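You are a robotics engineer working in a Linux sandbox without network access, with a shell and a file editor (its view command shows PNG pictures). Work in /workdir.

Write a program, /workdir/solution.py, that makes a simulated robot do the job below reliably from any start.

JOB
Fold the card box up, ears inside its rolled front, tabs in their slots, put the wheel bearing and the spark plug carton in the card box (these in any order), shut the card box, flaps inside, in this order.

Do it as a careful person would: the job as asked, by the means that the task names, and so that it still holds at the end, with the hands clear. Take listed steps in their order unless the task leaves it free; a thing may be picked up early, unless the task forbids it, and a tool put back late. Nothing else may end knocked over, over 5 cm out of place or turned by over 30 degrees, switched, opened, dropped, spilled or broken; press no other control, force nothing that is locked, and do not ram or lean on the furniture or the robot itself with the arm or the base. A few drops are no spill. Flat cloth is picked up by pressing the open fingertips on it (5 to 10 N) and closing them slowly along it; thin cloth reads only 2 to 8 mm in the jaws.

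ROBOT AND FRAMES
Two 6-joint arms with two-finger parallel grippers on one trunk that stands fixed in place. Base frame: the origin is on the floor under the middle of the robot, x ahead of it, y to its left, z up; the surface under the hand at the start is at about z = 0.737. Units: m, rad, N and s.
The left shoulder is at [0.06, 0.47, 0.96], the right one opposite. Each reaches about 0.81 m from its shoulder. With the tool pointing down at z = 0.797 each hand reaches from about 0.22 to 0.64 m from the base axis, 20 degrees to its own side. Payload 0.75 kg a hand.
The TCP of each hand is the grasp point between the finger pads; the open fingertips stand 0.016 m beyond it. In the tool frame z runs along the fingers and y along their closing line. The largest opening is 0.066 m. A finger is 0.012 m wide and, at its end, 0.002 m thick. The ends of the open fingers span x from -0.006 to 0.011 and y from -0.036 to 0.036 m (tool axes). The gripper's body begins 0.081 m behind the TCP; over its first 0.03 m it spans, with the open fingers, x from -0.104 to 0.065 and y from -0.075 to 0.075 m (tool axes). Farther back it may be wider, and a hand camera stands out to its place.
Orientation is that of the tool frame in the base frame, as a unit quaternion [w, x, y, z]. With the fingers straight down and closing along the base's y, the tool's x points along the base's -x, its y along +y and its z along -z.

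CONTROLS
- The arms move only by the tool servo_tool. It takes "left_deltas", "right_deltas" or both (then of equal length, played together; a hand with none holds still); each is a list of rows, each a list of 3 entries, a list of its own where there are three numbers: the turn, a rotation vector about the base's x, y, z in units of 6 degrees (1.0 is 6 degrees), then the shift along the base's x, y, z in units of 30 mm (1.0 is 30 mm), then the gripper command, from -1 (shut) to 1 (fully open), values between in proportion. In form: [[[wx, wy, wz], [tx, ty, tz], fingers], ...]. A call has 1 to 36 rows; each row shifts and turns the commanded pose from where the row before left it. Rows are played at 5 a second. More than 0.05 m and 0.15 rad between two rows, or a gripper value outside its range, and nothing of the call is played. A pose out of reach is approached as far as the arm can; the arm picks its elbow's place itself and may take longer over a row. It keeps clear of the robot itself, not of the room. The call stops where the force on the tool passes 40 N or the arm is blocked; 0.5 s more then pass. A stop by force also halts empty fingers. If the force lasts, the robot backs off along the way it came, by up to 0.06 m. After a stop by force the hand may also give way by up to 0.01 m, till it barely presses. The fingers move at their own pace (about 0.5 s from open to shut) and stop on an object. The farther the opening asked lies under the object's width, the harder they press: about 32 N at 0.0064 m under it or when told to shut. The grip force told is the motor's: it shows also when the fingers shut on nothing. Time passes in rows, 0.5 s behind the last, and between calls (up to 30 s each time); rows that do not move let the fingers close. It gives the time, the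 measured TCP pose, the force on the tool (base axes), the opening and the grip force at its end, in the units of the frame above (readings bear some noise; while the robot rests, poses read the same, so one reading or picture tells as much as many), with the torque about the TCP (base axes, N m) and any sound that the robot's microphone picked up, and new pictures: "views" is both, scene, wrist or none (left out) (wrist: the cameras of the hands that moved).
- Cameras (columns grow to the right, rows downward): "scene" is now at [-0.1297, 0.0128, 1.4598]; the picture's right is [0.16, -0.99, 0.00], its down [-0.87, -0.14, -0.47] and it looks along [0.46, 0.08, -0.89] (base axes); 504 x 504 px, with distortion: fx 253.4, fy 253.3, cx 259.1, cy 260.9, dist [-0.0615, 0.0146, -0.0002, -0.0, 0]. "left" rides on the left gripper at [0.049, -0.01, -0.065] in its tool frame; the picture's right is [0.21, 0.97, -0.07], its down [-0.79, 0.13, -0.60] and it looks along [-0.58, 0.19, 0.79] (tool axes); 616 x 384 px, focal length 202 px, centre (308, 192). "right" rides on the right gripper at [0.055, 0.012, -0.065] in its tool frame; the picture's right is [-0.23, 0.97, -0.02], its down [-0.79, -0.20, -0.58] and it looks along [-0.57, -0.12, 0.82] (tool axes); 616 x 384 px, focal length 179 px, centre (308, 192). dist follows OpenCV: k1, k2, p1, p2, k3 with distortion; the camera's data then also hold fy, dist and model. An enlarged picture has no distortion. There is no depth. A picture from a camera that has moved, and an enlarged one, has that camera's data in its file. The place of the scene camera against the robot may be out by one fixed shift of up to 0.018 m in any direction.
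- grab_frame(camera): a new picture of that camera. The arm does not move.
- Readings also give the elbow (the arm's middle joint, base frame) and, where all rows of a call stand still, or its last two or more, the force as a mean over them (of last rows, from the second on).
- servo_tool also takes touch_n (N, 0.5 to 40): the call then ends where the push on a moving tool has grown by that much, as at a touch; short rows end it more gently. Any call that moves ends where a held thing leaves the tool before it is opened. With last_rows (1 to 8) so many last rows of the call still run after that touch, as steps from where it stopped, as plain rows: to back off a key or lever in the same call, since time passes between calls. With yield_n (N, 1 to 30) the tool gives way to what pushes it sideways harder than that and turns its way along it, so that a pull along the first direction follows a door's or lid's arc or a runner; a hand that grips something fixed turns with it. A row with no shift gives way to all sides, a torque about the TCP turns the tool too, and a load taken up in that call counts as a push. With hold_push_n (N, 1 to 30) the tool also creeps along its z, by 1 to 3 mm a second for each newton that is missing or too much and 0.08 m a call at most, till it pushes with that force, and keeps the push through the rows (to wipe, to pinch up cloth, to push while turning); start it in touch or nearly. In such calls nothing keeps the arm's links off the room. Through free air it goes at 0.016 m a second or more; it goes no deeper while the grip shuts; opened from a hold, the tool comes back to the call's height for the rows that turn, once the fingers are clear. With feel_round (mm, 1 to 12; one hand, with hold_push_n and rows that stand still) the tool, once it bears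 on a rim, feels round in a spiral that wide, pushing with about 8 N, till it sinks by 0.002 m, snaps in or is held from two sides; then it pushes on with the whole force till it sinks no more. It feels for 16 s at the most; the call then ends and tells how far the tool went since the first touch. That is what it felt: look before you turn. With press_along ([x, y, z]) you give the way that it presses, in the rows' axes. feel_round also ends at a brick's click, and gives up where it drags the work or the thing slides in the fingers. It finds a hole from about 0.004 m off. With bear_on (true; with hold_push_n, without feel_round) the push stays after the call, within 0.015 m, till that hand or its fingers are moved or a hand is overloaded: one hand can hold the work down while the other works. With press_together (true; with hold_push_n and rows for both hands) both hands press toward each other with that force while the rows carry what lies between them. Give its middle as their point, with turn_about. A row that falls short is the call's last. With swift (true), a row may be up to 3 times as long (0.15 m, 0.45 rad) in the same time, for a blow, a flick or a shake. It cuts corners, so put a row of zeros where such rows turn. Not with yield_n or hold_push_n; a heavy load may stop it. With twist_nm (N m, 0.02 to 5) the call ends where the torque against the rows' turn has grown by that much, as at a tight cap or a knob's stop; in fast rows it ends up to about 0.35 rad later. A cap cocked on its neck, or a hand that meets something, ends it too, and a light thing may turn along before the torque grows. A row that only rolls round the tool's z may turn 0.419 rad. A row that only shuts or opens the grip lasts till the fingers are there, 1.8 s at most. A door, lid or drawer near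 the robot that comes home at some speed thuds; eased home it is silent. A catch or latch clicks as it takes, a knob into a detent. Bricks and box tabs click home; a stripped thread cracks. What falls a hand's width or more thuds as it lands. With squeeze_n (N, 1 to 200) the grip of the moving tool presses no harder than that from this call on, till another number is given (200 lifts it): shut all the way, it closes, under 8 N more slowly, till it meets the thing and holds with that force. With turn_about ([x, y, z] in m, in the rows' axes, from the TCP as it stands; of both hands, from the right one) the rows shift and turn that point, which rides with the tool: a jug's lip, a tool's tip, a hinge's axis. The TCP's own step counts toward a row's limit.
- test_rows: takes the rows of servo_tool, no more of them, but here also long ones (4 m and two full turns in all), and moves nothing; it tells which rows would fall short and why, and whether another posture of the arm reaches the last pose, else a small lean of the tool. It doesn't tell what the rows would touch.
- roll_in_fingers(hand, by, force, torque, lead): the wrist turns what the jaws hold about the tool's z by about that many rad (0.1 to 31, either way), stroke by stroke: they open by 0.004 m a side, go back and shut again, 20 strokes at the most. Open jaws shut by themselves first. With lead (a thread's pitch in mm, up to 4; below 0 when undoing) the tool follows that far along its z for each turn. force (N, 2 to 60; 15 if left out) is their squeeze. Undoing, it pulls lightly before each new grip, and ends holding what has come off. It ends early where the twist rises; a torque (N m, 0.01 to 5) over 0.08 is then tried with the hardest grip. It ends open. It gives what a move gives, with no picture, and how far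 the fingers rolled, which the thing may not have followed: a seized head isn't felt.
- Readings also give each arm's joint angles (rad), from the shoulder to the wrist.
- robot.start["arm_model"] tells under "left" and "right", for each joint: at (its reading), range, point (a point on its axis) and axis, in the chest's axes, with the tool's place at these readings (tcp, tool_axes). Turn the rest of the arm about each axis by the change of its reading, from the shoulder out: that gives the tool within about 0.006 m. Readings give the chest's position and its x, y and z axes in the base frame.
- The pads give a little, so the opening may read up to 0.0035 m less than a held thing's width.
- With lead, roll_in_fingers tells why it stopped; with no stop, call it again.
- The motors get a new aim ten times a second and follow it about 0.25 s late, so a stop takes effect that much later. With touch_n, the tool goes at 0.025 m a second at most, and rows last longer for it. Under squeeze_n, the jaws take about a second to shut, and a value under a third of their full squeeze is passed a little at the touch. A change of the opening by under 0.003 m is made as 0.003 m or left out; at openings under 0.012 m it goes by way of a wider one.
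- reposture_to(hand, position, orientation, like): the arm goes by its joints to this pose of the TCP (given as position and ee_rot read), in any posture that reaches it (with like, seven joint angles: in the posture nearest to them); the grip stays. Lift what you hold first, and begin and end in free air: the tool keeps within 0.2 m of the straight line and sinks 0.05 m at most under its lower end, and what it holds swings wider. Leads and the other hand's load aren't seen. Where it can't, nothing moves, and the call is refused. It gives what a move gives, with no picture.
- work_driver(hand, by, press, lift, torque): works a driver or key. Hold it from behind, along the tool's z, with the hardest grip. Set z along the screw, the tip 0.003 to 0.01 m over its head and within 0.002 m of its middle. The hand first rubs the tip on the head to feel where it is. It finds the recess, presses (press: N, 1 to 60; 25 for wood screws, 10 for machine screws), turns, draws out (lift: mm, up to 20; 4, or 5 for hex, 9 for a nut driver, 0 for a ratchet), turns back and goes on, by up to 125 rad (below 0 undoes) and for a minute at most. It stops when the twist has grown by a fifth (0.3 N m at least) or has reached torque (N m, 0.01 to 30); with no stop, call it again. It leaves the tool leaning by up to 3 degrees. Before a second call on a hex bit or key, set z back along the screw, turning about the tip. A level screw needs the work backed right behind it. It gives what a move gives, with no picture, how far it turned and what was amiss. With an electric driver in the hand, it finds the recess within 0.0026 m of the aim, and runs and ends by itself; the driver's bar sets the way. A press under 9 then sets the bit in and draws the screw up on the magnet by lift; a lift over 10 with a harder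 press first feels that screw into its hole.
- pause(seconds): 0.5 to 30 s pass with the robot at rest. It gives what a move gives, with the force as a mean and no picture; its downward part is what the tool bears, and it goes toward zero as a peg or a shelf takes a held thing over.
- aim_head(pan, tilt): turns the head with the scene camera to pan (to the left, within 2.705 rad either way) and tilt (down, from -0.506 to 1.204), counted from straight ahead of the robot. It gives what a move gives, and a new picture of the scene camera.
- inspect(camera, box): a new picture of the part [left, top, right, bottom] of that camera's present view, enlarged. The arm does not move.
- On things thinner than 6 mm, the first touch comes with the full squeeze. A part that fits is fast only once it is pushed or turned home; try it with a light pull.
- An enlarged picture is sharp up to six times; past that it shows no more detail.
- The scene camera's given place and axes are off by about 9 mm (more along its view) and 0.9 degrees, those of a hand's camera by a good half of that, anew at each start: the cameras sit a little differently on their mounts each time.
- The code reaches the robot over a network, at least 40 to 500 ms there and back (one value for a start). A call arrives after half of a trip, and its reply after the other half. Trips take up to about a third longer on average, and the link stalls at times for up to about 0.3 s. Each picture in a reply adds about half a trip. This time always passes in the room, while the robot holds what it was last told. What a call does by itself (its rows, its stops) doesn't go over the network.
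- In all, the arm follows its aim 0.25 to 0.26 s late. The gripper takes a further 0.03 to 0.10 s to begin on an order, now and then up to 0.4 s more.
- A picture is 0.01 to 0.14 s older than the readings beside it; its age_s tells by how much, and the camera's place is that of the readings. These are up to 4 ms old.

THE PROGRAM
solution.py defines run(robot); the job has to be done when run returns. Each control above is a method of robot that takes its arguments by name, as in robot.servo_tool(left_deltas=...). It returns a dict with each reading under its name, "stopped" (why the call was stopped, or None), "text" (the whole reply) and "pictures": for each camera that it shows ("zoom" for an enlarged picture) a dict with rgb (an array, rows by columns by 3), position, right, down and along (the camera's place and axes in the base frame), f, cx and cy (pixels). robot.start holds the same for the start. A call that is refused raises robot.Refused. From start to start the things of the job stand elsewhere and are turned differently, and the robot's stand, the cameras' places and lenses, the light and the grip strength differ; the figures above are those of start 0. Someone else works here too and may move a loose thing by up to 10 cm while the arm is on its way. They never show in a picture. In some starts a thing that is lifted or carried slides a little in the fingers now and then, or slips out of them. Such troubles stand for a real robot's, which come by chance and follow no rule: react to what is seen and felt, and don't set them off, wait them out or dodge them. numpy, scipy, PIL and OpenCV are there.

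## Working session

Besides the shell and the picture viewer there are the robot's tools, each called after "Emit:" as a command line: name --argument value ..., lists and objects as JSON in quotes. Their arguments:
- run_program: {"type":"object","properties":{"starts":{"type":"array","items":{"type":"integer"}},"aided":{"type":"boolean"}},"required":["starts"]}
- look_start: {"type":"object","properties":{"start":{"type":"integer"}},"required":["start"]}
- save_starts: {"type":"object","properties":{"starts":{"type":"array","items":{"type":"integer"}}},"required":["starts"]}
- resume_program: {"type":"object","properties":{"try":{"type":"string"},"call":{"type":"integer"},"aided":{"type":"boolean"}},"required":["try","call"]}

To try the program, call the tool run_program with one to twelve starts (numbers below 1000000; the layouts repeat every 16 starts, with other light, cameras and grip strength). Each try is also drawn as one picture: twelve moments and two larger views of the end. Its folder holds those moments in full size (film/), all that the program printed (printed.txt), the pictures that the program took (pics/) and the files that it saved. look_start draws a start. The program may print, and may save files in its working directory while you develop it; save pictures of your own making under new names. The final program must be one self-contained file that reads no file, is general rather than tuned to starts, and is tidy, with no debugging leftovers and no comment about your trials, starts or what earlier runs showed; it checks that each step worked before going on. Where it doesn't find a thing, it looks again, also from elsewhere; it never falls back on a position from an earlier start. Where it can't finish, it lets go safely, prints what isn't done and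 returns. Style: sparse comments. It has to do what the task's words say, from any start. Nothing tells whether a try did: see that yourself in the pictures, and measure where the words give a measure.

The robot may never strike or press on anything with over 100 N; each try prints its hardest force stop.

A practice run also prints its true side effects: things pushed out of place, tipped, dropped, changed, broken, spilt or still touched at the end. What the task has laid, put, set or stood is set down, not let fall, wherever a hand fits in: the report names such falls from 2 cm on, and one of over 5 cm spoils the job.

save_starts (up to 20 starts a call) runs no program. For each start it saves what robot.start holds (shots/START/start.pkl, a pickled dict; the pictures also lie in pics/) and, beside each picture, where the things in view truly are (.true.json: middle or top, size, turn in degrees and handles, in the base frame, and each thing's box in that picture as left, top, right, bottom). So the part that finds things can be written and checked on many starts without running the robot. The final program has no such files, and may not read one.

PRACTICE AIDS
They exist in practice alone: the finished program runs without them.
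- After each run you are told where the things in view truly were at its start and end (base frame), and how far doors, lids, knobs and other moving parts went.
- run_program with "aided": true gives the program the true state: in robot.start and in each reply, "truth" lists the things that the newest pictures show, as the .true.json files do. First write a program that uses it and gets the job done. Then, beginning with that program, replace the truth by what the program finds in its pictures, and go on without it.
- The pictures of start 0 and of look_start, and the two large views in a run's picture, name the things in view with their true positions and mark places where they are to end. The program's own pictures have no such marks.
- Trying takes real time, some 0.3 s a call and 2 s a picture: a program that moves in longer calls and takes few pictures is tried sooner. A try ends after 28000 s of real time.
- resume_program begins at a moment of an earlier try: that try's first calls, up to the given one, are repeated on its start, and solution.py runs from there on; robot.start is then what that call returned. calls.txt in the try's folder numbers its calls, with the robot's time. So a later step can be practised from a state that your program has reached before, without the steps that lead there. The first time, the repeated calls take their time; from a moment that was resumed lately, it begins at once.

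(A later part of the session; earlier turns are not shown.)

```bash
cd /workdir && ls . src dev exp && cat src/10_arm.py
```

```text
.:
dev
exp
pics
runs
sh
shots
solution.py
src
start0
t
v

dev:
a1.py
a2.py
a3.py
a4.py
a5.py
build.py
dry.py
harness.py
kin0.py
lib.py
rect0.py
sheet.py

exp:
e1.py
e2.py

src:
10_arm.py
20_see.py
30_base.py
"""Folds a card mailer box, packs it and shuts it. Lengths are in mm, angles in degrees unless named q."""
import cv2
import numpy as np
from scipy.ndimage import map_coordinates
from scipy.optimize import least_squares
from scipy.spatial.transform import Rotation


class Failed(Exception):
    """A step could not be done."""


# ---------------------------------------------------------------- geometry

UP = np.array([0.0, 0.0, 1.0])
DOWN = np.diag([-1.0, 1.0, -1.0])


def vec(*values):
    return np.array(values, float)


def unit(v):
    return v / np.linalg.norm(v)


def cos(degrees):
    return np.cos(np.radians(degrees))


def sin(degrees):
    return np.sin(np.radians(degrees))


def about_x(degrees):
    c, s = cos(degrees), sin(degrees)
    return np.array([[1, 0, 0], [0, c, -s], [0, s, c]])


def about_y(degrees):
    c, s = cos(degrees), sin(degrees)
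    return np.array([[c, 0, s], [0, 1, 0], [-s, 0, c]])


def about_z(degrees):
    c, s = cos(degrees), sin(degrees)
    return np.array([[c, -s, 0], [s, c, 0], [0, 0, 1]])


def turn_of(matrix):
    return Rotation.from_matrix(matrix).as_rotvec(degrees=True)


def turned(vector):
    return Rotation.from_rotvec(vector, degrees=True).as_matrix()


def tool(heading, lean=0.0, roll=0.0):
    """Fingers down, their tips swung by lean toward heading, then rolled about their own axis."""
    return about_z(heading) @ about_y(-lean) @ about_z(roll) @ DOWN


def blend(a, b, share):
    return a[0] + (b[0] - a[0]) * share, turned(turn_of(b[1] @ a[1].T) * share) @ a[1]


# ---------------------------------------------------------------- arms

UPPER_ARM, FOREARM, HAND, CRANK = 305.85, 300.0, 199.7, 11.227
TIP = vec(3.0, 0.0, 16.0)
FULL_OPENING = 66.0
JOINT_LOW = vec(-170, -100, 14, -170, 8, -172)
JOINT_HIGH = vec(170, 68, 175, 170, 123, 172)
# A joint rests SAG * load off its aim, and friction holds it back by DRAG + LOAD_DRAG * load.
SAG = vec(0, 0.138, 0.106, 0.42, 0.1, 0)
DRAG = vec(0.03, 0.50, 0.45, 0.1, 0.3, 0.1)
LOAD_DRAG = vec(0, 0.066, 0, 0, 0, 0)
STIFFNESS = np.radians(vec(200, 250, 240, 130, 120, 14))


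class Arm:
    """Kinematics of one arm. Poses are (position, axes) of the point between the fingertips."""

    # Spread of the errors: joint zeros, base shift, base tilt, link lengths, camera shift, camera turn, focal length.
    SPREAD = np.repeat([1.5, 3.0, 0.2, 1.5, 8.0, 0.8, 0.004], [6, 3, 2, 2, 3, 3, 1])

    def __init__(self, side):
        self.side = side
        self.sign = 1 if side == "right" else -1
        self.shoulder = vec(60, -470 * self.sign, 960)
        self.error = np.zeros(len(self.SPREAD))
        self.trim = np.zeros((2, 6))
        self.way = np.ones(6)
        self.push = np.zeros(3)
        self.opening = FULL_OPENING
        self.q = self.turning_q = self.command = self.measured_q = None

    def links(self, q, longer=(0.0, 0.0)):
        """Joint axes, elbow, wrist, TCP and tool axes."""
        s = self.sign
        waist = about_z(s * q[0])
        elbow = self.shoulder + waist @ about_y(q[1] + CRANK)[:, 2] * (UPPER_ARM + longer[0])
        fore = waist @ about_y(q[1] + q[2] - 90)
        wrist = elbow + fore[:, 0] * (FOREARM + longer[1])
        rolled = fore @ about_x(s * q[3])
        axes = rolled @ about_y(q[4]) @ about_x(s * q[5]) @ about_y(90)
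        joints = np.array([s * UP, waist[:, 1], waist[:, 1], s * fore[:, 0], rolled[:, 1], s * axes[:, 2]])
        return joints, elbow, wrist, wrist + axes[:, 2] * HAND, axes

    def tcp(self, q):
        return self.links(q)[3:]

    def angles(self, tcp, axes):
        s = self.sign
        reach = tcp - axes[:, 2] * HAND - self.shoulder
        far = min(np.linalg.norm(reach), UPPER_ARM + FOREARM - 0.01)
        heading = np.degrees(np.arctan2(reach[1], reach[0]))
        rise = np.degrees(np.arctan2(reach[2], np.hypot(reach[0], reach[1])))
        upper = rise + np.degrees(np.arccos((UPPER_ARM ** 2 + far ** 2 - FOREARM ** 2) / (2 * UPPER_ARM * far)))
        fore = rise - np.degrees(np.arccos((FOREARM ** 2 + far ** 2 - UPPER_ARM ** 2) / (2 * FOREARM * far)))
        w = (about_z(heading) @ about_y(-fore)).T @ axes @ about_y(-90)
        wrist = np.degrees([s * np.arctan2(w[1, 0], -w[2, 0]), np.arccos(np.clip(w[0, 0], -1, 1)),
                            s * np.arctan2(w[0, 1], w[0, 2])])
        return vec(s * heading, 90 - upper - CRANK, upper + CRANK - fore, *wrist)

    def load(self, q):
        """Torque of the arm's weight on each joint, N m."""
        joints, elbow, wrist, tcp, axes = self.links(q)
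        origins = np.array([self.shoulder, self.shoulder, elbow, wrist, wrist, wrist])
        masses = [(0.8, self.shoulder + 0.7 * (elbow - self.shoulder)), (0.8, elbow + 0.35 * (wrist - elbow)),
                  (0.32, elbow + 0.83 * (wrist - elbow)), (0.41, wrist + 47 * axes[:, 2]),
                  (0.7, tcp + axes @ vec(-20, 0, -100))]
        torque = np.zeros(6)
        for link, (mass, centre) in enumerate(masses, 2):
            lever = centre - origins[:link]
            torque[:link] += 0.00981 * mass * (joints[:link, 1] * lever[:, 0] - joints[:link, 0] * lever[:, 1])
        return torque

    def torque(self, q, force):
        joints, elbow, wrist, tcp, axes = self.links(q)
        levers = tcp + axes @ TIP - np.array([self.shoulder, self.shoulder, elbow, wrist, wrist, wrist])
        return np.sum(joints * np.cross(levers / 1000, force), 1)

    def lag(self, q, way):
        load = self.load(q)
        return SAG * load - way * (DRAG + LOAD_DRAG * np.abs(load)) + self.trim[0] + way * self.trim[1]

    def true_tcp(self, q, error):
        tcp, axes = self.links(q + error[:6], error[11:13])[3:]
        tilt = about_x(error[9]) @ about_y(error[10])
        return self.shoulder + error[6:9] + tilt @ (tcp - self.shoulder), tilt @ axes

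    def pose_at(self, q):
        tcp, axes = self.true_tcp(q, self.error)
        return tcp + axes @ TIP, axes

    def solve(self, pose):
        tcp, axes = pose[0] - pose[1] @ TIP, pose[1]
        tilt = about_x(self.error[9]) @ about_y(self.error[10])
        for _ in range(3):
            q = self.angles(tcp, tilt.T @ axes) - self.error[:6]
            tcp = tcp + pose[0] - self.pose_at(q)[0]
        return q

    def reaches(self, pose):
        q = self.solve(pose)
        return bool(np.all(q > JOINT_LOW) and np.all(q < JOINT_HIGH))

    @property
    def goal(self):
        return self.pose_at(self.q)

    @property
    def pose(self):
        return self.pose_at(self.measured_q)

    def line(self, poses, speed, start=None):
        """Joint angles, one set a row, along straight lines through the poses; speed is in mm a row."""
        last, path = start or self.goal, []
        for pose in poses:
            size = max(np.linalg.norm(pose[0] - last[0]) / speed,
                       np.linalg.norm(turn_of(pose[1] @ last[1].T)) / min(6.5, 1.5 + speed / 3))
            count = max(1, int(np.ceil(size - 0.05)))
            path += [self.solve(blend(last, pose, (i + 1) / count)) for i in range(count)]
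            last = pose
        return path

    def swing(self, pose, speed, start=None):
        """Joint angles, one set a row, straight in joint space to a pose."""
        first, last = self.q if start is None else start, self.solve(pose)
        poses = [self.tcp(q) for q in np.linspace(first, last, 9)]
        size = max(max(np.linalg.norm(b[0] - a[0]) / speed, np.linalg.norm(turn_of(b[1] @ a[1].T)) / 7.0)
                   for a, b in zip(poses, poses[1:]))
        count = int(max(8 * size, np.abs(last - first).max() / 10)) + 1
        return list(np.linspace(first, last, count + 1)[1:])

    def row(self, q, opening, push=None):
        """The servo row that brings the joints to q in spite of sag and friction, and pushes with a force in N."""
        if push is not None:
            self.push = vec(*push)
        if np.any(q < JOINT_LOW - 2) or np.any(q > JOINT_HIGH + 1.5):
            raise Failed(f"the {self.side} hand cannot reach {np.round(self.pose_at(q)[0])} {np.round(q)}")
        reverse = (q - self.turning_q) * self.way < -0.08
        self.way = np.where(reverse, -self.way, self.way)
        self.turning_q = np.where((q - self.turning_q) * self.way > 0, q, self.turning_q)
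        torque = self.torque(q, self.push)
        if np.allclose(q, self.q):
            self.way = np.where(np.abs(torque) > 0.3, np.sign(torque), self.way)
        tcp, axes = self.tcp(q - self.lag(q, self.way) + torque / STIFFNESS)
        turn, shift = turn_of(axes @ self.command[1].T), tcp - self.command[0]
        turn *= min(1.0, 8.4 / (np.linalg.norm(turn) + 1e-9))
        shift *= min(1.0, 49.0 / (np.linalg.norm(shift) + 1e-9))
        self.command = self.command[0] + shift, turned(turn) @ self.command[1]
        self.q, self.opening = q, opening
        return [(turn / 6).tolist(), (shift / 30).tolist(), float(np.clip(2 * opening / FULL_OPENING - 1, -1, 1))]

    def read(self, reply):
        w, x, y, z = reply[self.side + "_ee_rot"]
        tcp = 1000 * np.array(reply[self.side + "_position"])
        self.measured_q = self.angles(tcp, Rotation.from_quat([x, y, z, w]).as_matrix())
        self.width = 1000 * reply[self.side + "_gripper_width"]


class Rig:
    """Both arms and the cameras."""

    def __init__(self, robot):
        self.robot = robot
        self.left, self.right = self.arms = Arm("left"), Arm("right")
        self.sounds = []
        self.note(robot.start)

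    def note(self, reply):
        self.reply = reply
        for arm in self.arms:
            arm.read(reply)
        self.sounds += [line for line in reply["text"].splitlines() if "click" in line]
        return reply

    def reposture(self, arm, pose):
        """A move to an absolute pose, which also tells where the robot's own command stands."""
        q = arm.solve(pose)
        arm.way = np.where(q >= arm.measured_q, 1.0, -1.0)
        arm.q = arm.turning_q = q
        arm.command = arm.tcp(q - arm.lag(q, arm.way))
        x, y, z, w = Rotation.from_matrix(arm.command[1]).as_quat()
        self.note(self.robot.reposture_to(hand=arm.side, position=(arm.command[0] / 1000).tolist(),
                                          orientation=[w, x, y, z]))

    def play(self, paths, rest=0, views=None, **options):
        """Runs paths, {arm: [(q, opening), ...]}, side by side."""
        count = max(len(path) for path in paths.values()) + rest
        for first in range(0, count, 36):
            steps = range(first, min(first + 36, count))
            rows = {arm.side + "_deltas": [arm.row(*path[min(i, len(path) - 1)]) for i in steps]
                    for arm, path in paths.items()}
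            if views and steps[-1] == count - 1:
                options["views"] = views
            reply = self.note(self.robot.servo_tool(**rows, **options))
            if reply["stopped"] or "out of reach" in reply["text"]:
                raise Failed(f"a move was cut short: {reply['stopped'] or 'out of reach'}")
        return reply

    def move(self, arm, *poses, speed=25.0, opening=None, **options):
        opening = arm.opening if opening is None else opening
        return self.play({arm: [(q, opening) for q in arm.line(poses, speed)]}, **options)

    def swing(self, arm, pose, speed=30.0, opening=None, **options):
        opening = arm.opening if opening is None else opening
        return self.play({arm: [(q, opening) for q in arm.swing(pose, speed)]}, **options)

    def grip(self, arm, opening, **options):
        return self.play({arm: [(arm.q, opening)]}, rest=2, **options)

    def press(self, arm, force, **options):
        """Pushes on what the hand touches with a force in N, which stays until it is changed."""
        arm.push = vec(*force)
        arm.q = arm.turning_q = arm.measured_q
        return self.play({arm: [(arm.q, arm.opening)]}, rest=1, **options)
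```

```bash
cd /workdir && cat src/20_see.py src/30_base.py
```

```text
# ---------------------------------------------------------------- cameras

class View:
    """A picture without distortion, with its camera's place."""

    def __init__(self, picture):
        self.rgb = np.asarray(picture["rgb"])
        self.f = float(picture["f"])
        self.centre = vec(picture["cx"], picture["cy"]) - 0.5
        self.position = 1000 * np.array(picture["position"], float)
        axes = np.column_stack([picture["right"], picture["down"], picture["along"]])
        self.axes = Rotation.from_matrix(axes).as_matrix()

    def project(self, points):
        local = (points - self.position) @ self.axes
        return local[..., :2] / np.maximum(local[..., 2:], 1e-3) * self.f + self.centre

    def on_level(self, pixels, z):
        flat = (np.asarray(pixels, float) - self.centre) / self.f
        rays = np.concatenate([flat, np.ones(flat.shape[:-1] + (1,))], -1) @ self.axes.T
        return self.position + rays * (z - self.position[2]) / rays[..., 2:]

    def holds(self, pixels, margin=4):
        size = vec(self.rgb.shape[1], self.rgb.shape[0])
        return np.all((pixels > margin) & (pixels < size - 1 - margin), -1)

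    def from_above(self, xs, ys, z):
        """The picture laid on a level grid: rows go with xs, columns with ys."""
        x, y = np.meshgrid(xs, ys, indexing="ij")
        pixels = self.project(np.stack([x, y, np.full(x.shape, z)], -1)).astype(np.float32)
        return cv2.remap(self.rgb, pixels[..., 0], pixels[..., 1], cv2.INTER_LINEAR, borderMode=cv2.BORDER_REPLICATE)


class Place:
    """Where the box stands: the middle of its bottom on the bench, and its turn."""

    def __init__(self, origin, yaw):
        self.origin, self.yaw = np.array(origin, float), float(yaw)
        self.axes = about_z(yaw)

    def world(self, points):
        return np.asarray(points, float) @ self.axes.T + self.origin

    def local(self, points):
        return (np.asarray(points, float) - self.origin) @ self.axes

    def pose(self, point, axes):
        return self.world(point), self.axes @ axes


# ---------------------------------------------------------------- the flat blank
# Box axes: x along the front wall, y from the front to the lid, z up from the bench.

CARD = 3.0
HALF_OUTLINE = np.array([
    (0, 290.8), (60.1, 290.8), (71.1, 252), (76.8, 252), (76.8, 244.4), (115.6, 229.1), (115.6, 168.9), (108, 153),
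    (100.1, 140.8), (91.4, 131.7), (83.8, 126.7), (76.8, 125.5), (76.8, 119.5), (80.3, 119.5), (83.7, 122.8),
    (116.3, 122.8), (126.1, 102.9), (126.1, 68), (127.8, 68), (127.8, -68), (126, -68), (126, -107.7),
    (115.7, -127.1), (83.7, -127.1), (81.8, -119.4), (77.9, -119.4), (74.9, -170.9), (61.4, -170.9), (60, -173.8),
    (29, -173.8), (27.3, -170.9), (0, -170.9)])
OUTLINE = np.vstack([HALF_OUTLINE[:-1], (HALF_OUTLINE * (-1, 1))[:0:-1]])


def edge_points(corners, step=4.0, skip=()):
    """Points along the sides of a polygon, with their outward normals."""
    points, normals = [], []
    x, y = corners.T
    sense = np.sign(np.sum(x * np.roll(y, -1) - y * np.roll(x, -1)))
    for side, (a, b) in enumerate(zip(corners, np.roll(corners, -1, 0))):
        length = np.linalg.norm(b - a)
        if length < 8.5 or side in skip:
            continue
        along, count = (b - a) / length, int((length - 3) / step) + 1
        points += [a + along * (2 + (length - 4) * (i + 0.5) / count) for i in range(count)]
        normals += [sense * vec(along[1], -along[0])] * count
    return np.pad(points, ((0, 0), (0, 1))), np.pad(normals, ((0, 0), (0, 1)))


RIM, RIM_NORMALS = edge_points(OUTLINE)
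RIM[:, 2] = CARD


def spot_blank(view, bench):
    """Rough place of the blank, from the contrast along its outline."""
    step, half = 4.0, 70
    xs, ys = np.arange(0, 860, step), np.arange(-400, 700, step)
    top = view.from_above(xs, ys, bench).astype(np.float32)
    warmth = np.log(np.maximum(top[..., 0] + top[..., 1] - top[..., 2], 0) + 30)
    middle, best = vec(0, 58, 0), (-np.inf, None)
    for yaw in range(-180, 180, 3):
        corners = (np.pad(OUTLINE, ((0, 0), (0, 1))) - middle) @ about_z(yaw).T / step + half
        shape = np.zeros((2 * half + 1,) * 2, np.float32)
        cv2.fillPoly(shape, [np.round(corners[:, 1::-1] * 16).astype(np.int32)], 1.0, shift=4)
        shape -= cv2.GaussianBlur(shape, (0, 0), 2.5)
        score = cv2.filter2D(warmth, -1, shape / shape[shape > 0].sum())
        i, j = np.unravel_index(score.argmax(), score.shape)
        if score[i, j] > best[0]:
            best = score[i, j], Place(vec(xs[i], ys[j], bench) - about_z(yaw) @ middle, yaw)
    return best[1] if best[0] > 0.3 else None


def find_rim(view, place, reach):
    """The light-to-dark steps near the blank's outline: model points, their pixels and the edge normals."""
    light = cv2.GaussianBlur(view.rgb[..., :2].mean(-1).astype(np.float32), (0, 0), 0.7)
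    pixels = view.project(place.world(RIM))
    along = view.project(place.world(RIM + np.cross(RIM_NORMALS, UP))) - pixels
    normals = np.column_stack([along[:, 1], -along[:, 0]]) / (np.linalg.norm(along, axis=1)[:, None] + 1e-9)
    offsets = np.arange(-reach - 3, reach + 3.01, 0.5)
    lines = pixels[:, None] + normals[:, None] * offsets[:, None]
    profile = map_coordinates(light, [lines[..., 1], lines[..., 0]], order=1, mode="nearest")
    fall = profile[:, :-2] - profile[:, 2:]
    k, rows = fall[:, 5:-5].argmax(1) + 5, np.arange(len(pixels))
    a, b, c = fall[rows, k - 1], fall[rows, k], fall[rows, k + 1]
    offset = offsets[k + 1] + 0.25 * (a - c) / np.minimum(a - 2 * b + c, -1e-6)
    inner, outer = profile[rows, k - 4], profile[rows, k + 6]
    good = view.holds(pixels) & (np.abs(offset) < reach) & (inner > 1.25 * outer) & (inner > 60)
    return RIM[good], (pixels + normals * offset[:, None])[good], normals[good]


def align_view(view, place, reaches):
    """Corrects the camera's place until the blank's outline fits; returns the edge points that agree."""
    for reach in reaches:
        points, pixels, normals = find_rim(view, place, reach)
        if len(points) < 30:
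            return points[:0], pixels[:0], normals[:0]
        position, axes = view.position, view.axes

        def misfit(x):
            view.position, view.axes = position + 5 * x[:3], turned(x[3:]) @ axes
            return np.append(np.sum((view.project(place.world(points)) - pixels) * normals, 1), 0.03 * reach * x)

        found = least_squares(misfit, np.zeros(6), loss="cauchy", f_scale=max(reach / 8, 0.3))
        good = np.abs(misfit(found.x)[:-6]) < 0.8
    return points[good], pixels[good], normals[good]


def place_hand_view(view, arm, q, error):
    tcp, axes = arm.true_tcp(q, error)
    view.position = tcp + axes @ (arm.mount[0] + error[13:16])
    view.axes = axes @ turned(error[16:19]) @ arm.mount[1]
    view.f = arm.focal * (1 + error[19])


def calibrate(arms, shots, place):
    """Fits the errors of the arms and the blank's place to the shots: (arm, q, view, edge points)."""
    size = len(Arm.SPREAD)

    def unpack(x):
        errors = {arm: x[4 + i * size:4 + (i + 1) * size] * Arm.SPREAD for i, arm in enumerate(arms)}
        return Place(place.origin + 5 * x[:3], place.yaw + x[3]), errors

    def misfit(x):
        there, errors = unpack(x)
        parts = []
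        for arm, q, view, (points, pixels, normals) in shots:
            place_hand_view(view, arm, q, errors[arm])
            parts.append(np.sum((view.project(there.world(points)) - pixels) * normals, 1))
        return np.concatenate(parts + [2.0 * x[4:]])

    found = least_squares(misfit, np.concatenate([np.zeros(4)] + [arm.error / Arm.SPREAD for arm in arms]), xtol=1e-5)
    there, errors = unpack(found.x)
    for arm in arms:
        arm.error = errors[arm]
    return there, float(np.std(misfit(found.x)[:-len(arms) * size]))


# ---------------------------------------------------------------- looking and calibrating

NOMINAL_BENCH = 742.0
# Tilt about the way from the shoulder, tilt along it, roll and height of the hand for the calibration pictures.
SURVEY = [(0, 10, 0, 170), (22, 5, 45, 120), (10, 25, 90, 130), (-18, 5, 75, 90), (0, 30, 0, 75),
          (18, 5, -75, 90), (-10, 25, -90, 130), (-22, 5, -45, 120), (0, -12, 0, 110)]


class Bench(Rig):
    """The robot with what it has measured of itself and of the box."""

    def __init__(self, robot):
        super().__init__(robot)
        self.place = None
        self.scene_fix = np.zeros(3), np.eye(3)
        for arm in self.arms:
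            view = View(robot.start["pictures"][arm.side])
            tcp, axes = arm.tcp(arm.measured_q)
            arm.mount, arm.focal = (axes.T @ (view.position - tcp), axes.T @ view.axes), view.f

    def parking(self, arm):
        return vec(330, 60 - 400 * arm.sign, 1000), tool(20 * arm.sign)

    def aim_head(self, pan=0.15, tilt=0.95):
        self.head = self.note(self.robot.aim_head(pan=pan, tilt=tilt))["pictures"]["scene"]

    def zoom(self, point, radius):
        """An enlarged scene picture round a point."""
        head = View(self.head)
        local = (point - head.position - self.scene_fix[0]) @ (self.scene_fix[1] @ head.axes)
        lens = np.array([[head.f, 0, self.head["cx"]], [0, self.head.get("fy", head.f), self.head["cy"]], [0, 0, 1]])
        u, v = cv2.projectPoints(local[None], np.zeros(3), np.zeros(3), lens,
                                 np.array(self.head.get("dist", np.zeros(5)), float))[0].ravel()
        side = len(head.rgb)
        half = int(np.clip(head.f * radius / local[2], side / 12, side / 2))
        u, v = (int(np.clip(c, half, side - half)) for c in (u, v))
        reply = self.robot.inspect(camera="scene", box=[u - half, v - half, u + half, v + half])
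        view = View(reply["pictures"]["zoom"])
        view.position, view.axes = view.position + self.scene_fix[0], self.scene_fix[1] @ view.axes
        return view

    def hand_view(self, arm, reply=None):
        reply = reply or self.robot.grab_frame(camera=arm.side)
        view = View(reply["pictures"][arm.side])
        place_hand_view(view, arm, arm.measured_q, arm.error)
        return view

    def survey_pose(self, arm, sideways, forward, roll, height):
        target = self.place.world((0, 40 - 70 * arm.sign, 0))
        way = unit((target - arm.shoulder) * (1, 1, 0))
        axes = turned(way * sideways) @ tool(np.degrees(np.arctan2(way[1], way[0])), forward, roll)
        sight = axes @ vec(-0.3, 0, 0.95)
        tip = target + sight * (height + 80) / sight[2] - axes @ (arm.mount[0] - TIP)
        tip[2] = max(tip[2], target[2] + 70)
        body = tip[0] - 130 * axes[0, 2]
        tip[0] += np.clip(body, 270, 460) - body
        while arm.solve((tip, axes))[2] < 45:
            tip -= 10 * way
        return tip, axes

    def survey(self, stations):
        """Calibrates arms and cameras on the flat blank."""
        shots = []
        for arm in self.arms:
            lags = []
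            for station in stations:
                reply = self.move(arm, self.survey_pose(arm, *station), speed=30, rest=2, views="wrist")
                view = self.hand_view(arm, reply)
                edges = align_view(view, self.place, (40, 25, 12, 5, 3, 2))
                if len(edges[0]) > 70:
                    shots.append((arm, arm.measured_q, view, edges))
                lags.append((arm.way, arm.measured_q - arm.q))
                trace("shot", arm.side, len(edges[0]), arm.way, (arm.measured_q - arm.q).round(2))
            self.move(arm, self.parking(arm), speed=35)
        self.place, scatter = calibrate(self.arms, shots, self.place)
        trace("calibrated", self.place.origin, self.place.yaw, scatter, *[arm.error.round(2) for arm in self.arms])

    def align_scene(self, view):
        position, axes = view.position, view.axes
        rough = spot_blank(view, self.place.origin[2])
        turn = about_z(self.place.yaw - rough.yaw)
        view.position, view.axes = self.place.origin + turn @ (position - rough.origin), turn @ axes
        edges = align_view(view, self.place, (12, 6, 3, 2, 2))
        self.scene_fix = self.scene_fix[0] + view.position - position, view.axes @ axes.T @ self.scene_fix[1]
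        trace("scene", len(edges[0]), self.scene_fix[0], turn_of(self.scene_fix[1]))
```

```bash
cd /workdir && cat dev/harness.py dev/build.py dev/dry.py exp/e1.py exp/e2.py t sh
```

```text
# ================================================================ development harness
import pickle, traceback, sys, types
np.set_printoptions(suppress=True, precision=1, linewidth=220)
_TR = []
def trace(*a):
    s = ' '.join('%.2f' % x if isinstance(x, (float, np.floating)) else ' '.join(str(x).split()) for x in a)
    if _SPY:
        with open('trace.txt', 'a') as f: f.write('[%d] %s\n' % (_SPY[0].n, s))
    else: print(s)
_SPY = []
SHORT = {'left side':'nS','right side':'fS','left front ear':'nFE','right front ear':'fFE','left back ear':'nBE','right back ear':'fBE','front wall':'FW','wall top':'WT','inner wall':'IW','back wall':'BW','lid':'LID','left lid wing':'nW','right lid wing':'fW','lid flap':'FL'}
class Spy:
    def __init__(self, robot, n):
        self.r, self.n, self.start, self.Refused, self.log, self.last = robot, n, robot.start, robot.Refused, [], robot.start
        self.known = set()
    def __getattr__(self, name):
        f = getattr(self.r, name)
        def call(**kw):
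            self.n += 1
            r = f(**kw)
            self.last = r
            self.log.append((self.n, name, kw, {k: v for k, v in r.items() if k != 'pictures'}))
            extra = [l for l in r['text'].splitlines() if not l.startswith(('clock', 'left_', 'right_', 'chest', 'head pan', 'left joints', 'right joints')) and 'of its own' not in l]
            if extra: trace('TEXT', extra)
            return r
        return call
def truth(tag=''):
    t = _SPY[0].last.get('truth')
    if not t: return
    T = {x['name']: x for x in t}
    b = T.get('card box')
    trace('TRUE', tag, 't=%s' % _SPY[0].last.get('clock'), b and (np.round(np.array(b['centre']) * 1000).astype(int).tolist(), b['yaw'], b['tilt']), ' '.join('%s=%d' % (s, round(T['card box ' + k]['now'])) for k, s in SHORT.items() if 'card box ' + k in T and abs(T['card box ' + k]['now']) > 0.6), '?' + ','.join(s for k, s in SHORT.items() if 'card box ' + k not in T))
def where(job, arm, tag=''):
    trace('AT', tag, arm.side[0], job.place.local(arm.pose[0]), 'err', (arm.pose[0] - arm.goal[0]) @ job.place.axes, 'w %.1f' % arm.width)
class _P(pickle.Pickler):
    def persistent_id(self, o):
        if isinstance(o, Spy): return 'robot'
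        if isinstance(o, type) and globals().get(o.__name__) is o and o is not Rotation: return 'class ' + o.__name__
class _U(pickle.Unpickler):
    def persistent_load(self, i):
        return (_SPY[0] if _SPY else None) if i == 'robot' else globals()[i[6:]]
def checkpoint(job, tag):
    with open('ck_%s.pkl' % tag, 'wb') as f: _P(f).dump((_SPY[0].n, job))
    trace('CHECKPOINT', tag)
def keep(tag, *things):
    with open('k%03d_%s.pkl' % (_SPY[0].n, tag), 'wb') as f: _P(f).dump((things, _SPY[0].last.get('truth')))
def load(path):
    return _U(open(path, 'rb')).load()
def run(robot):
    spy = Spy(robot, 0); _SPY.append(spy)
    try:
        job = None
        if RESUME: spy.n, job = load(RESUME)
        main(spy, job)
    except Exception:
        trace('EXC', traceback.format_exc()[-900:])
    truth('end')
    pickle.dump(spy.log, open('log.pkl', 'wb'))
def balls(arm, q, opening):
    _, elbow, wrist, tcp, R = arm.links(q)
    B = []
    for s in (1, -1):
        for z, r, x, y in ((11, 4, 3, 1), (0, 6, 2, 3), (-15, 9, 1, 6), (-32, 12, 0, 10), (-52, 16, 0, 14)):
            B.append((x, s * (y + opening / 2), z, r))
    for y in (-58, -30, 0, 30, 58): B.append((0, y, -94, 23))
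    B += [(-10, 0, -130, 30), (-45, 0, -112, 24), (-82, 0, -105, 27), (52, 12 * arm.sign, -65, 14), (0, 0, -165, 30), (0, 0, -200, 32)]
    B = np.array(B, float); B[:, :3] = B[:, :3] @ R.T + tcp
    return np.vstack([B] + [[*(wrist + (elbow - wrist) * t), 28] for t in (.12, .25, .38, .5)])
def gap(A, B):
    d = np.linalg.norm(A[:, None, :3] - B[None, :, :3], axis=-1) - A[:, None, 3] - B[None, :, 3]
    i, j = np.unravel_index(d.argmin(), d.shape)
    return round(float(d.min())), int(i), int(j)
def room(A, z):
    plate = np.hypot(np.maximum(A[:, 0] - 172, 0), np.maximum(np.abs(A[:, 2] - 820) - 14, 0)) - A[:, 3]
    return 'table %d plate %d xmax %d' % ((A[10:, 2] - A[10:, 3]).min() - z, plate.min(), (A[:, 0] + A[:, 3]).max())
def check(job, L=None, R=None, wl=0, wr=0, tag=''):
    out = [tag]; S = []
    for arm, pose, w in ((job.left, L, wl), (job.right, R, wr)):
        if pose is None: continue
        q = arm.solve(job.place.pose(*pose)); S.append(balls(arm, q, w))
        out += [arm.side[0], 'ok ' if arm.reaches(job.place.pose(*pose)) else 'BAD', q.round().astype(int).tolist(), room(S[-1], job.place.origin[2]), '|']
    if len(S) == 2: out += ['gap', gap(*S)]
    print(*out)
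def snap(job, tag='', at=(0, 20, 30), r=190):
    v = job.zoom(job.place.world(at), r); truth(tag); return v
#!/usr/bin/env python3
# build.py experiment.py [run checkpoint]
import sys,glob,os,re
src=''.join(open(f).read() for f in sorted(glob.glob('/workdir/src/*.py')))+open('/workdir/dev/harness.py').read()
open('/workdir/dev/lib.py','w').write(src+'\nRESUME=None\n')
if len(sys.argv)>1:
    res=None
    if len(sys.argv)>2:
        d=glob.glob('/workdir/runs/%03d_*'%int(sys.argv[2]))[0];res=d+'/ck_%s.pkl'%sys.argv[3]
        n=re.search(r'\[(\d+)\] CHECKPOINT %s\n'%sys.argv[3],open(d+'/trace.txt').read()).group(1)
        print('resume',os.path.basename(d),n)
    open('/workdir/solution.py','w').write(src+'\nRESUME=%r\n'%res+open(sys.argv[1]).read())
    compile(open('/workdir/solution.py').read(),'solution.py','exec')
#!/usr/bin/env python3
# kinematic dry run of solution.py
import sys,os,runpy,numpy as np
os.makedirs('/tmp/dry',exist_ok=True);os.chdir('/tmp/dry')
G={'__name__':'sol','DRY':True};exec(compile(open('/workdir/solution.py').read(),'solution.py','exec'),G)
n,job=G['load'](G['RESUME'])
verbose='-v' in sys.argv
class Mock:
    Refused=Exception;start={};n=n;last={}
    def pic(s): return dict(job.head)
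    def reply(s): return {'stopped':None,'text':'','pictures':{k:s.pic() for k in('zoom','scene','left','right')},'left_wrist_force':[0,0,0],'right_wrist_force':[0,0,0]}
    def __getattr__(s,k):
        def f(**kw):
            Mock.n+=1
            if k=='servo_tool': report()
            return s.reply()
        return f
m=Mock();job.robot=m
Q={a.side:[] for a in job.arms};T=[0]
row0=G['Arm'].row
def row(self,q,opening,*a):
    Q[self.side].append((q,opening,np.abs(q-self.q).max()));return row0(self,q,opening,*a)
G['Arm'].row=row
def read(self,r): self.measured_q=self.q;self.width=self.opening
G['Arm'].read=read
def report():
    n=max(map(len,Q.values()));g=(999,);pl=tb=999;xm=0;T[0]+=n*.2+.8
    for i in range(n):
        S=[G['balls'](a,*(Q[a.side][i][:2] if Q[a.side] else (a.q,a.opening))) for a in job.arms]
        g=min(g,G['gap'](*S))
        for A in S:
            pl=min(pl,(np.hypot(np.maximum(A[:,0]-172,0),np.maximum(np.abs(A[:,2]-820)-14,0))-A[:,3]).min());tb=min(tb,(A[10:,2]-A[10:,3]).min()-job.place.origin[2]);xm=max(xm,(A[:,0]+A[:,3]).max())
    o='';bad=g[0]<20 or pl<12 or tb<8 or xm>600
    for s,v in Q.items():
        if v:
            q=np.array([x[0] for x in v]);j=max(x[2] for x in v);o+=' %s sh<%d el>%d wr %d..%d roll %d..%d dq %d'%(s[0],q[:,1].max(),q[:,2].min(),q[:,4].min(),q[:,4].max(),q[:,5].min(),q[:,5].max(),j)
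            bad|=q[:,1].max()>65 or q[:,2].min()<30 or q[:,4].min()<12 or j>15
            v.clear()
    f=sys._getframe();st=[]
    while f:
        if f.f_code.co_filename=='solution.py': st.append(f.f_code.co_name)
        f=f.f_back
    if bad or verbose: print('%s[%d] %s rows %d gap %s plate %d table %d xmax %d'%('!' if bad else ' ',Mock.n,'<'.join(st[1:-1][-3:]),n,g,pl,tb,xm)+o)
for k in('trace','truth','checkpoint','where','keep'): G[k]=lambda *a,**kw:None
try: G['main'](m,job)
except G['Failed'] as e:
    import traceback;print('FAILED',Mock.n,e,[f.name for f in traceback.extract_tb(e.__traceback__)][2:-2])
print('dry done, %d s'%T[0])
def main(robot, job):
    job = Bench(robot)
    for arm in job.arms: job.reposture(arm, job.parking(arm))
    job.aim_head()
    view = job.zoom(vec(400, 100, NOMINAL_BENCH), 400)
    job.place = spot_blank(view, NOMINAL_BENCH)
    trace(job.place.origin, job.place.yaw); truth()
    job.survey(SURVEY)
    job.align_scene(job.zoom(job.place.world((0, 58, 0)), 290))
    checkpoint(job, 'cal')
def lift(job,R,X,tr,w,hinge,L,force,tops):
    P=job.place.pose;A=job.place.axes
    off=tr[:,1]*np.sign(tr[1,1])*w/2
    def PP(x,y,z): return P(vec(x,y,z)+off,tr)
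    def at(): return job.place.local(R.pose[0])-off
    job.swing(R,PP(X,hinge-L-12,80),opening=w);job.move(R,PP(X,hinge-L-12,15),rest=1)
    job.move(R,PP(X,hinge-L-12,-4),speed=4);z=at()[2];trace('z',at())
    job.move(R,PP(X,hinge-L+1,z-2),speed=2,views='scene');c=at();trace('c',c);truth()
    r=hinge-c[1];a0=0
    for top in tops:
        path=[(R.solve(PP(c[0],hinge-r*cos(a),z+r*sin(a))),w,A@vec(0,force*cos(a),-force*sin(a))) for a in np.arange(a0,top+1,2.5)]
        job.play({R:path});a0=top;where(job,R,top);trace(at(),job.reply['right_wrist_force']);truth()
    R.push=np.zeros(3)
    job.move(R,PP(X,hinge-L-12,at()[2]),speed=4);truth('released')
    job.note(job.robot.pause(seconds=3));truth()
    job.move(R,PP(X,hinge-L-12,80))
def main(robot, job):
    L,R=job.arms; P=job.place.pose
    L.push=R.push=np.zeros(3)
    tl=tool(-90,30,0)
    job.move(L,P((0,30,60),tl),P((0,30,20),tl),opening=0,rest=3)
    job.move(L,P((0,30,7),tl),speed=4);where(job,L)
    job.press(L,(0,0,-15));where(job,L);trace(job.reply['left_wrist_force']);truth()
    checkpoint(job,'hold')
    lift(job,R,-100,tool(90,15,-90),0,-68,59,4,(5,10,15,20,30,40))
    lift(job,R,100,tool(90,25,-90),60,-68,59,4,(5,10,15,20,30))
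#!/bin/bash
d=$(ls -d /workdir/runs/* | tail -1); [ -n "$1" ] && d=$(ls -d /workdir/runs/$(printf %03d $1)_*)
echo $d $(date +%d_%H:%M); cat $d/trace.txt
#!/bin/bash
# sh N cols scale [pattern]: last N pictures of the newest run
d=$(ls -d /workdir/runs/* | tail -1)
python3 /workdir/dev/sheet.py /workdir/v/a.png $2 $3 $(ls $d/pics/*${4:-zoom}.png | sort -V | tail -$1)
```

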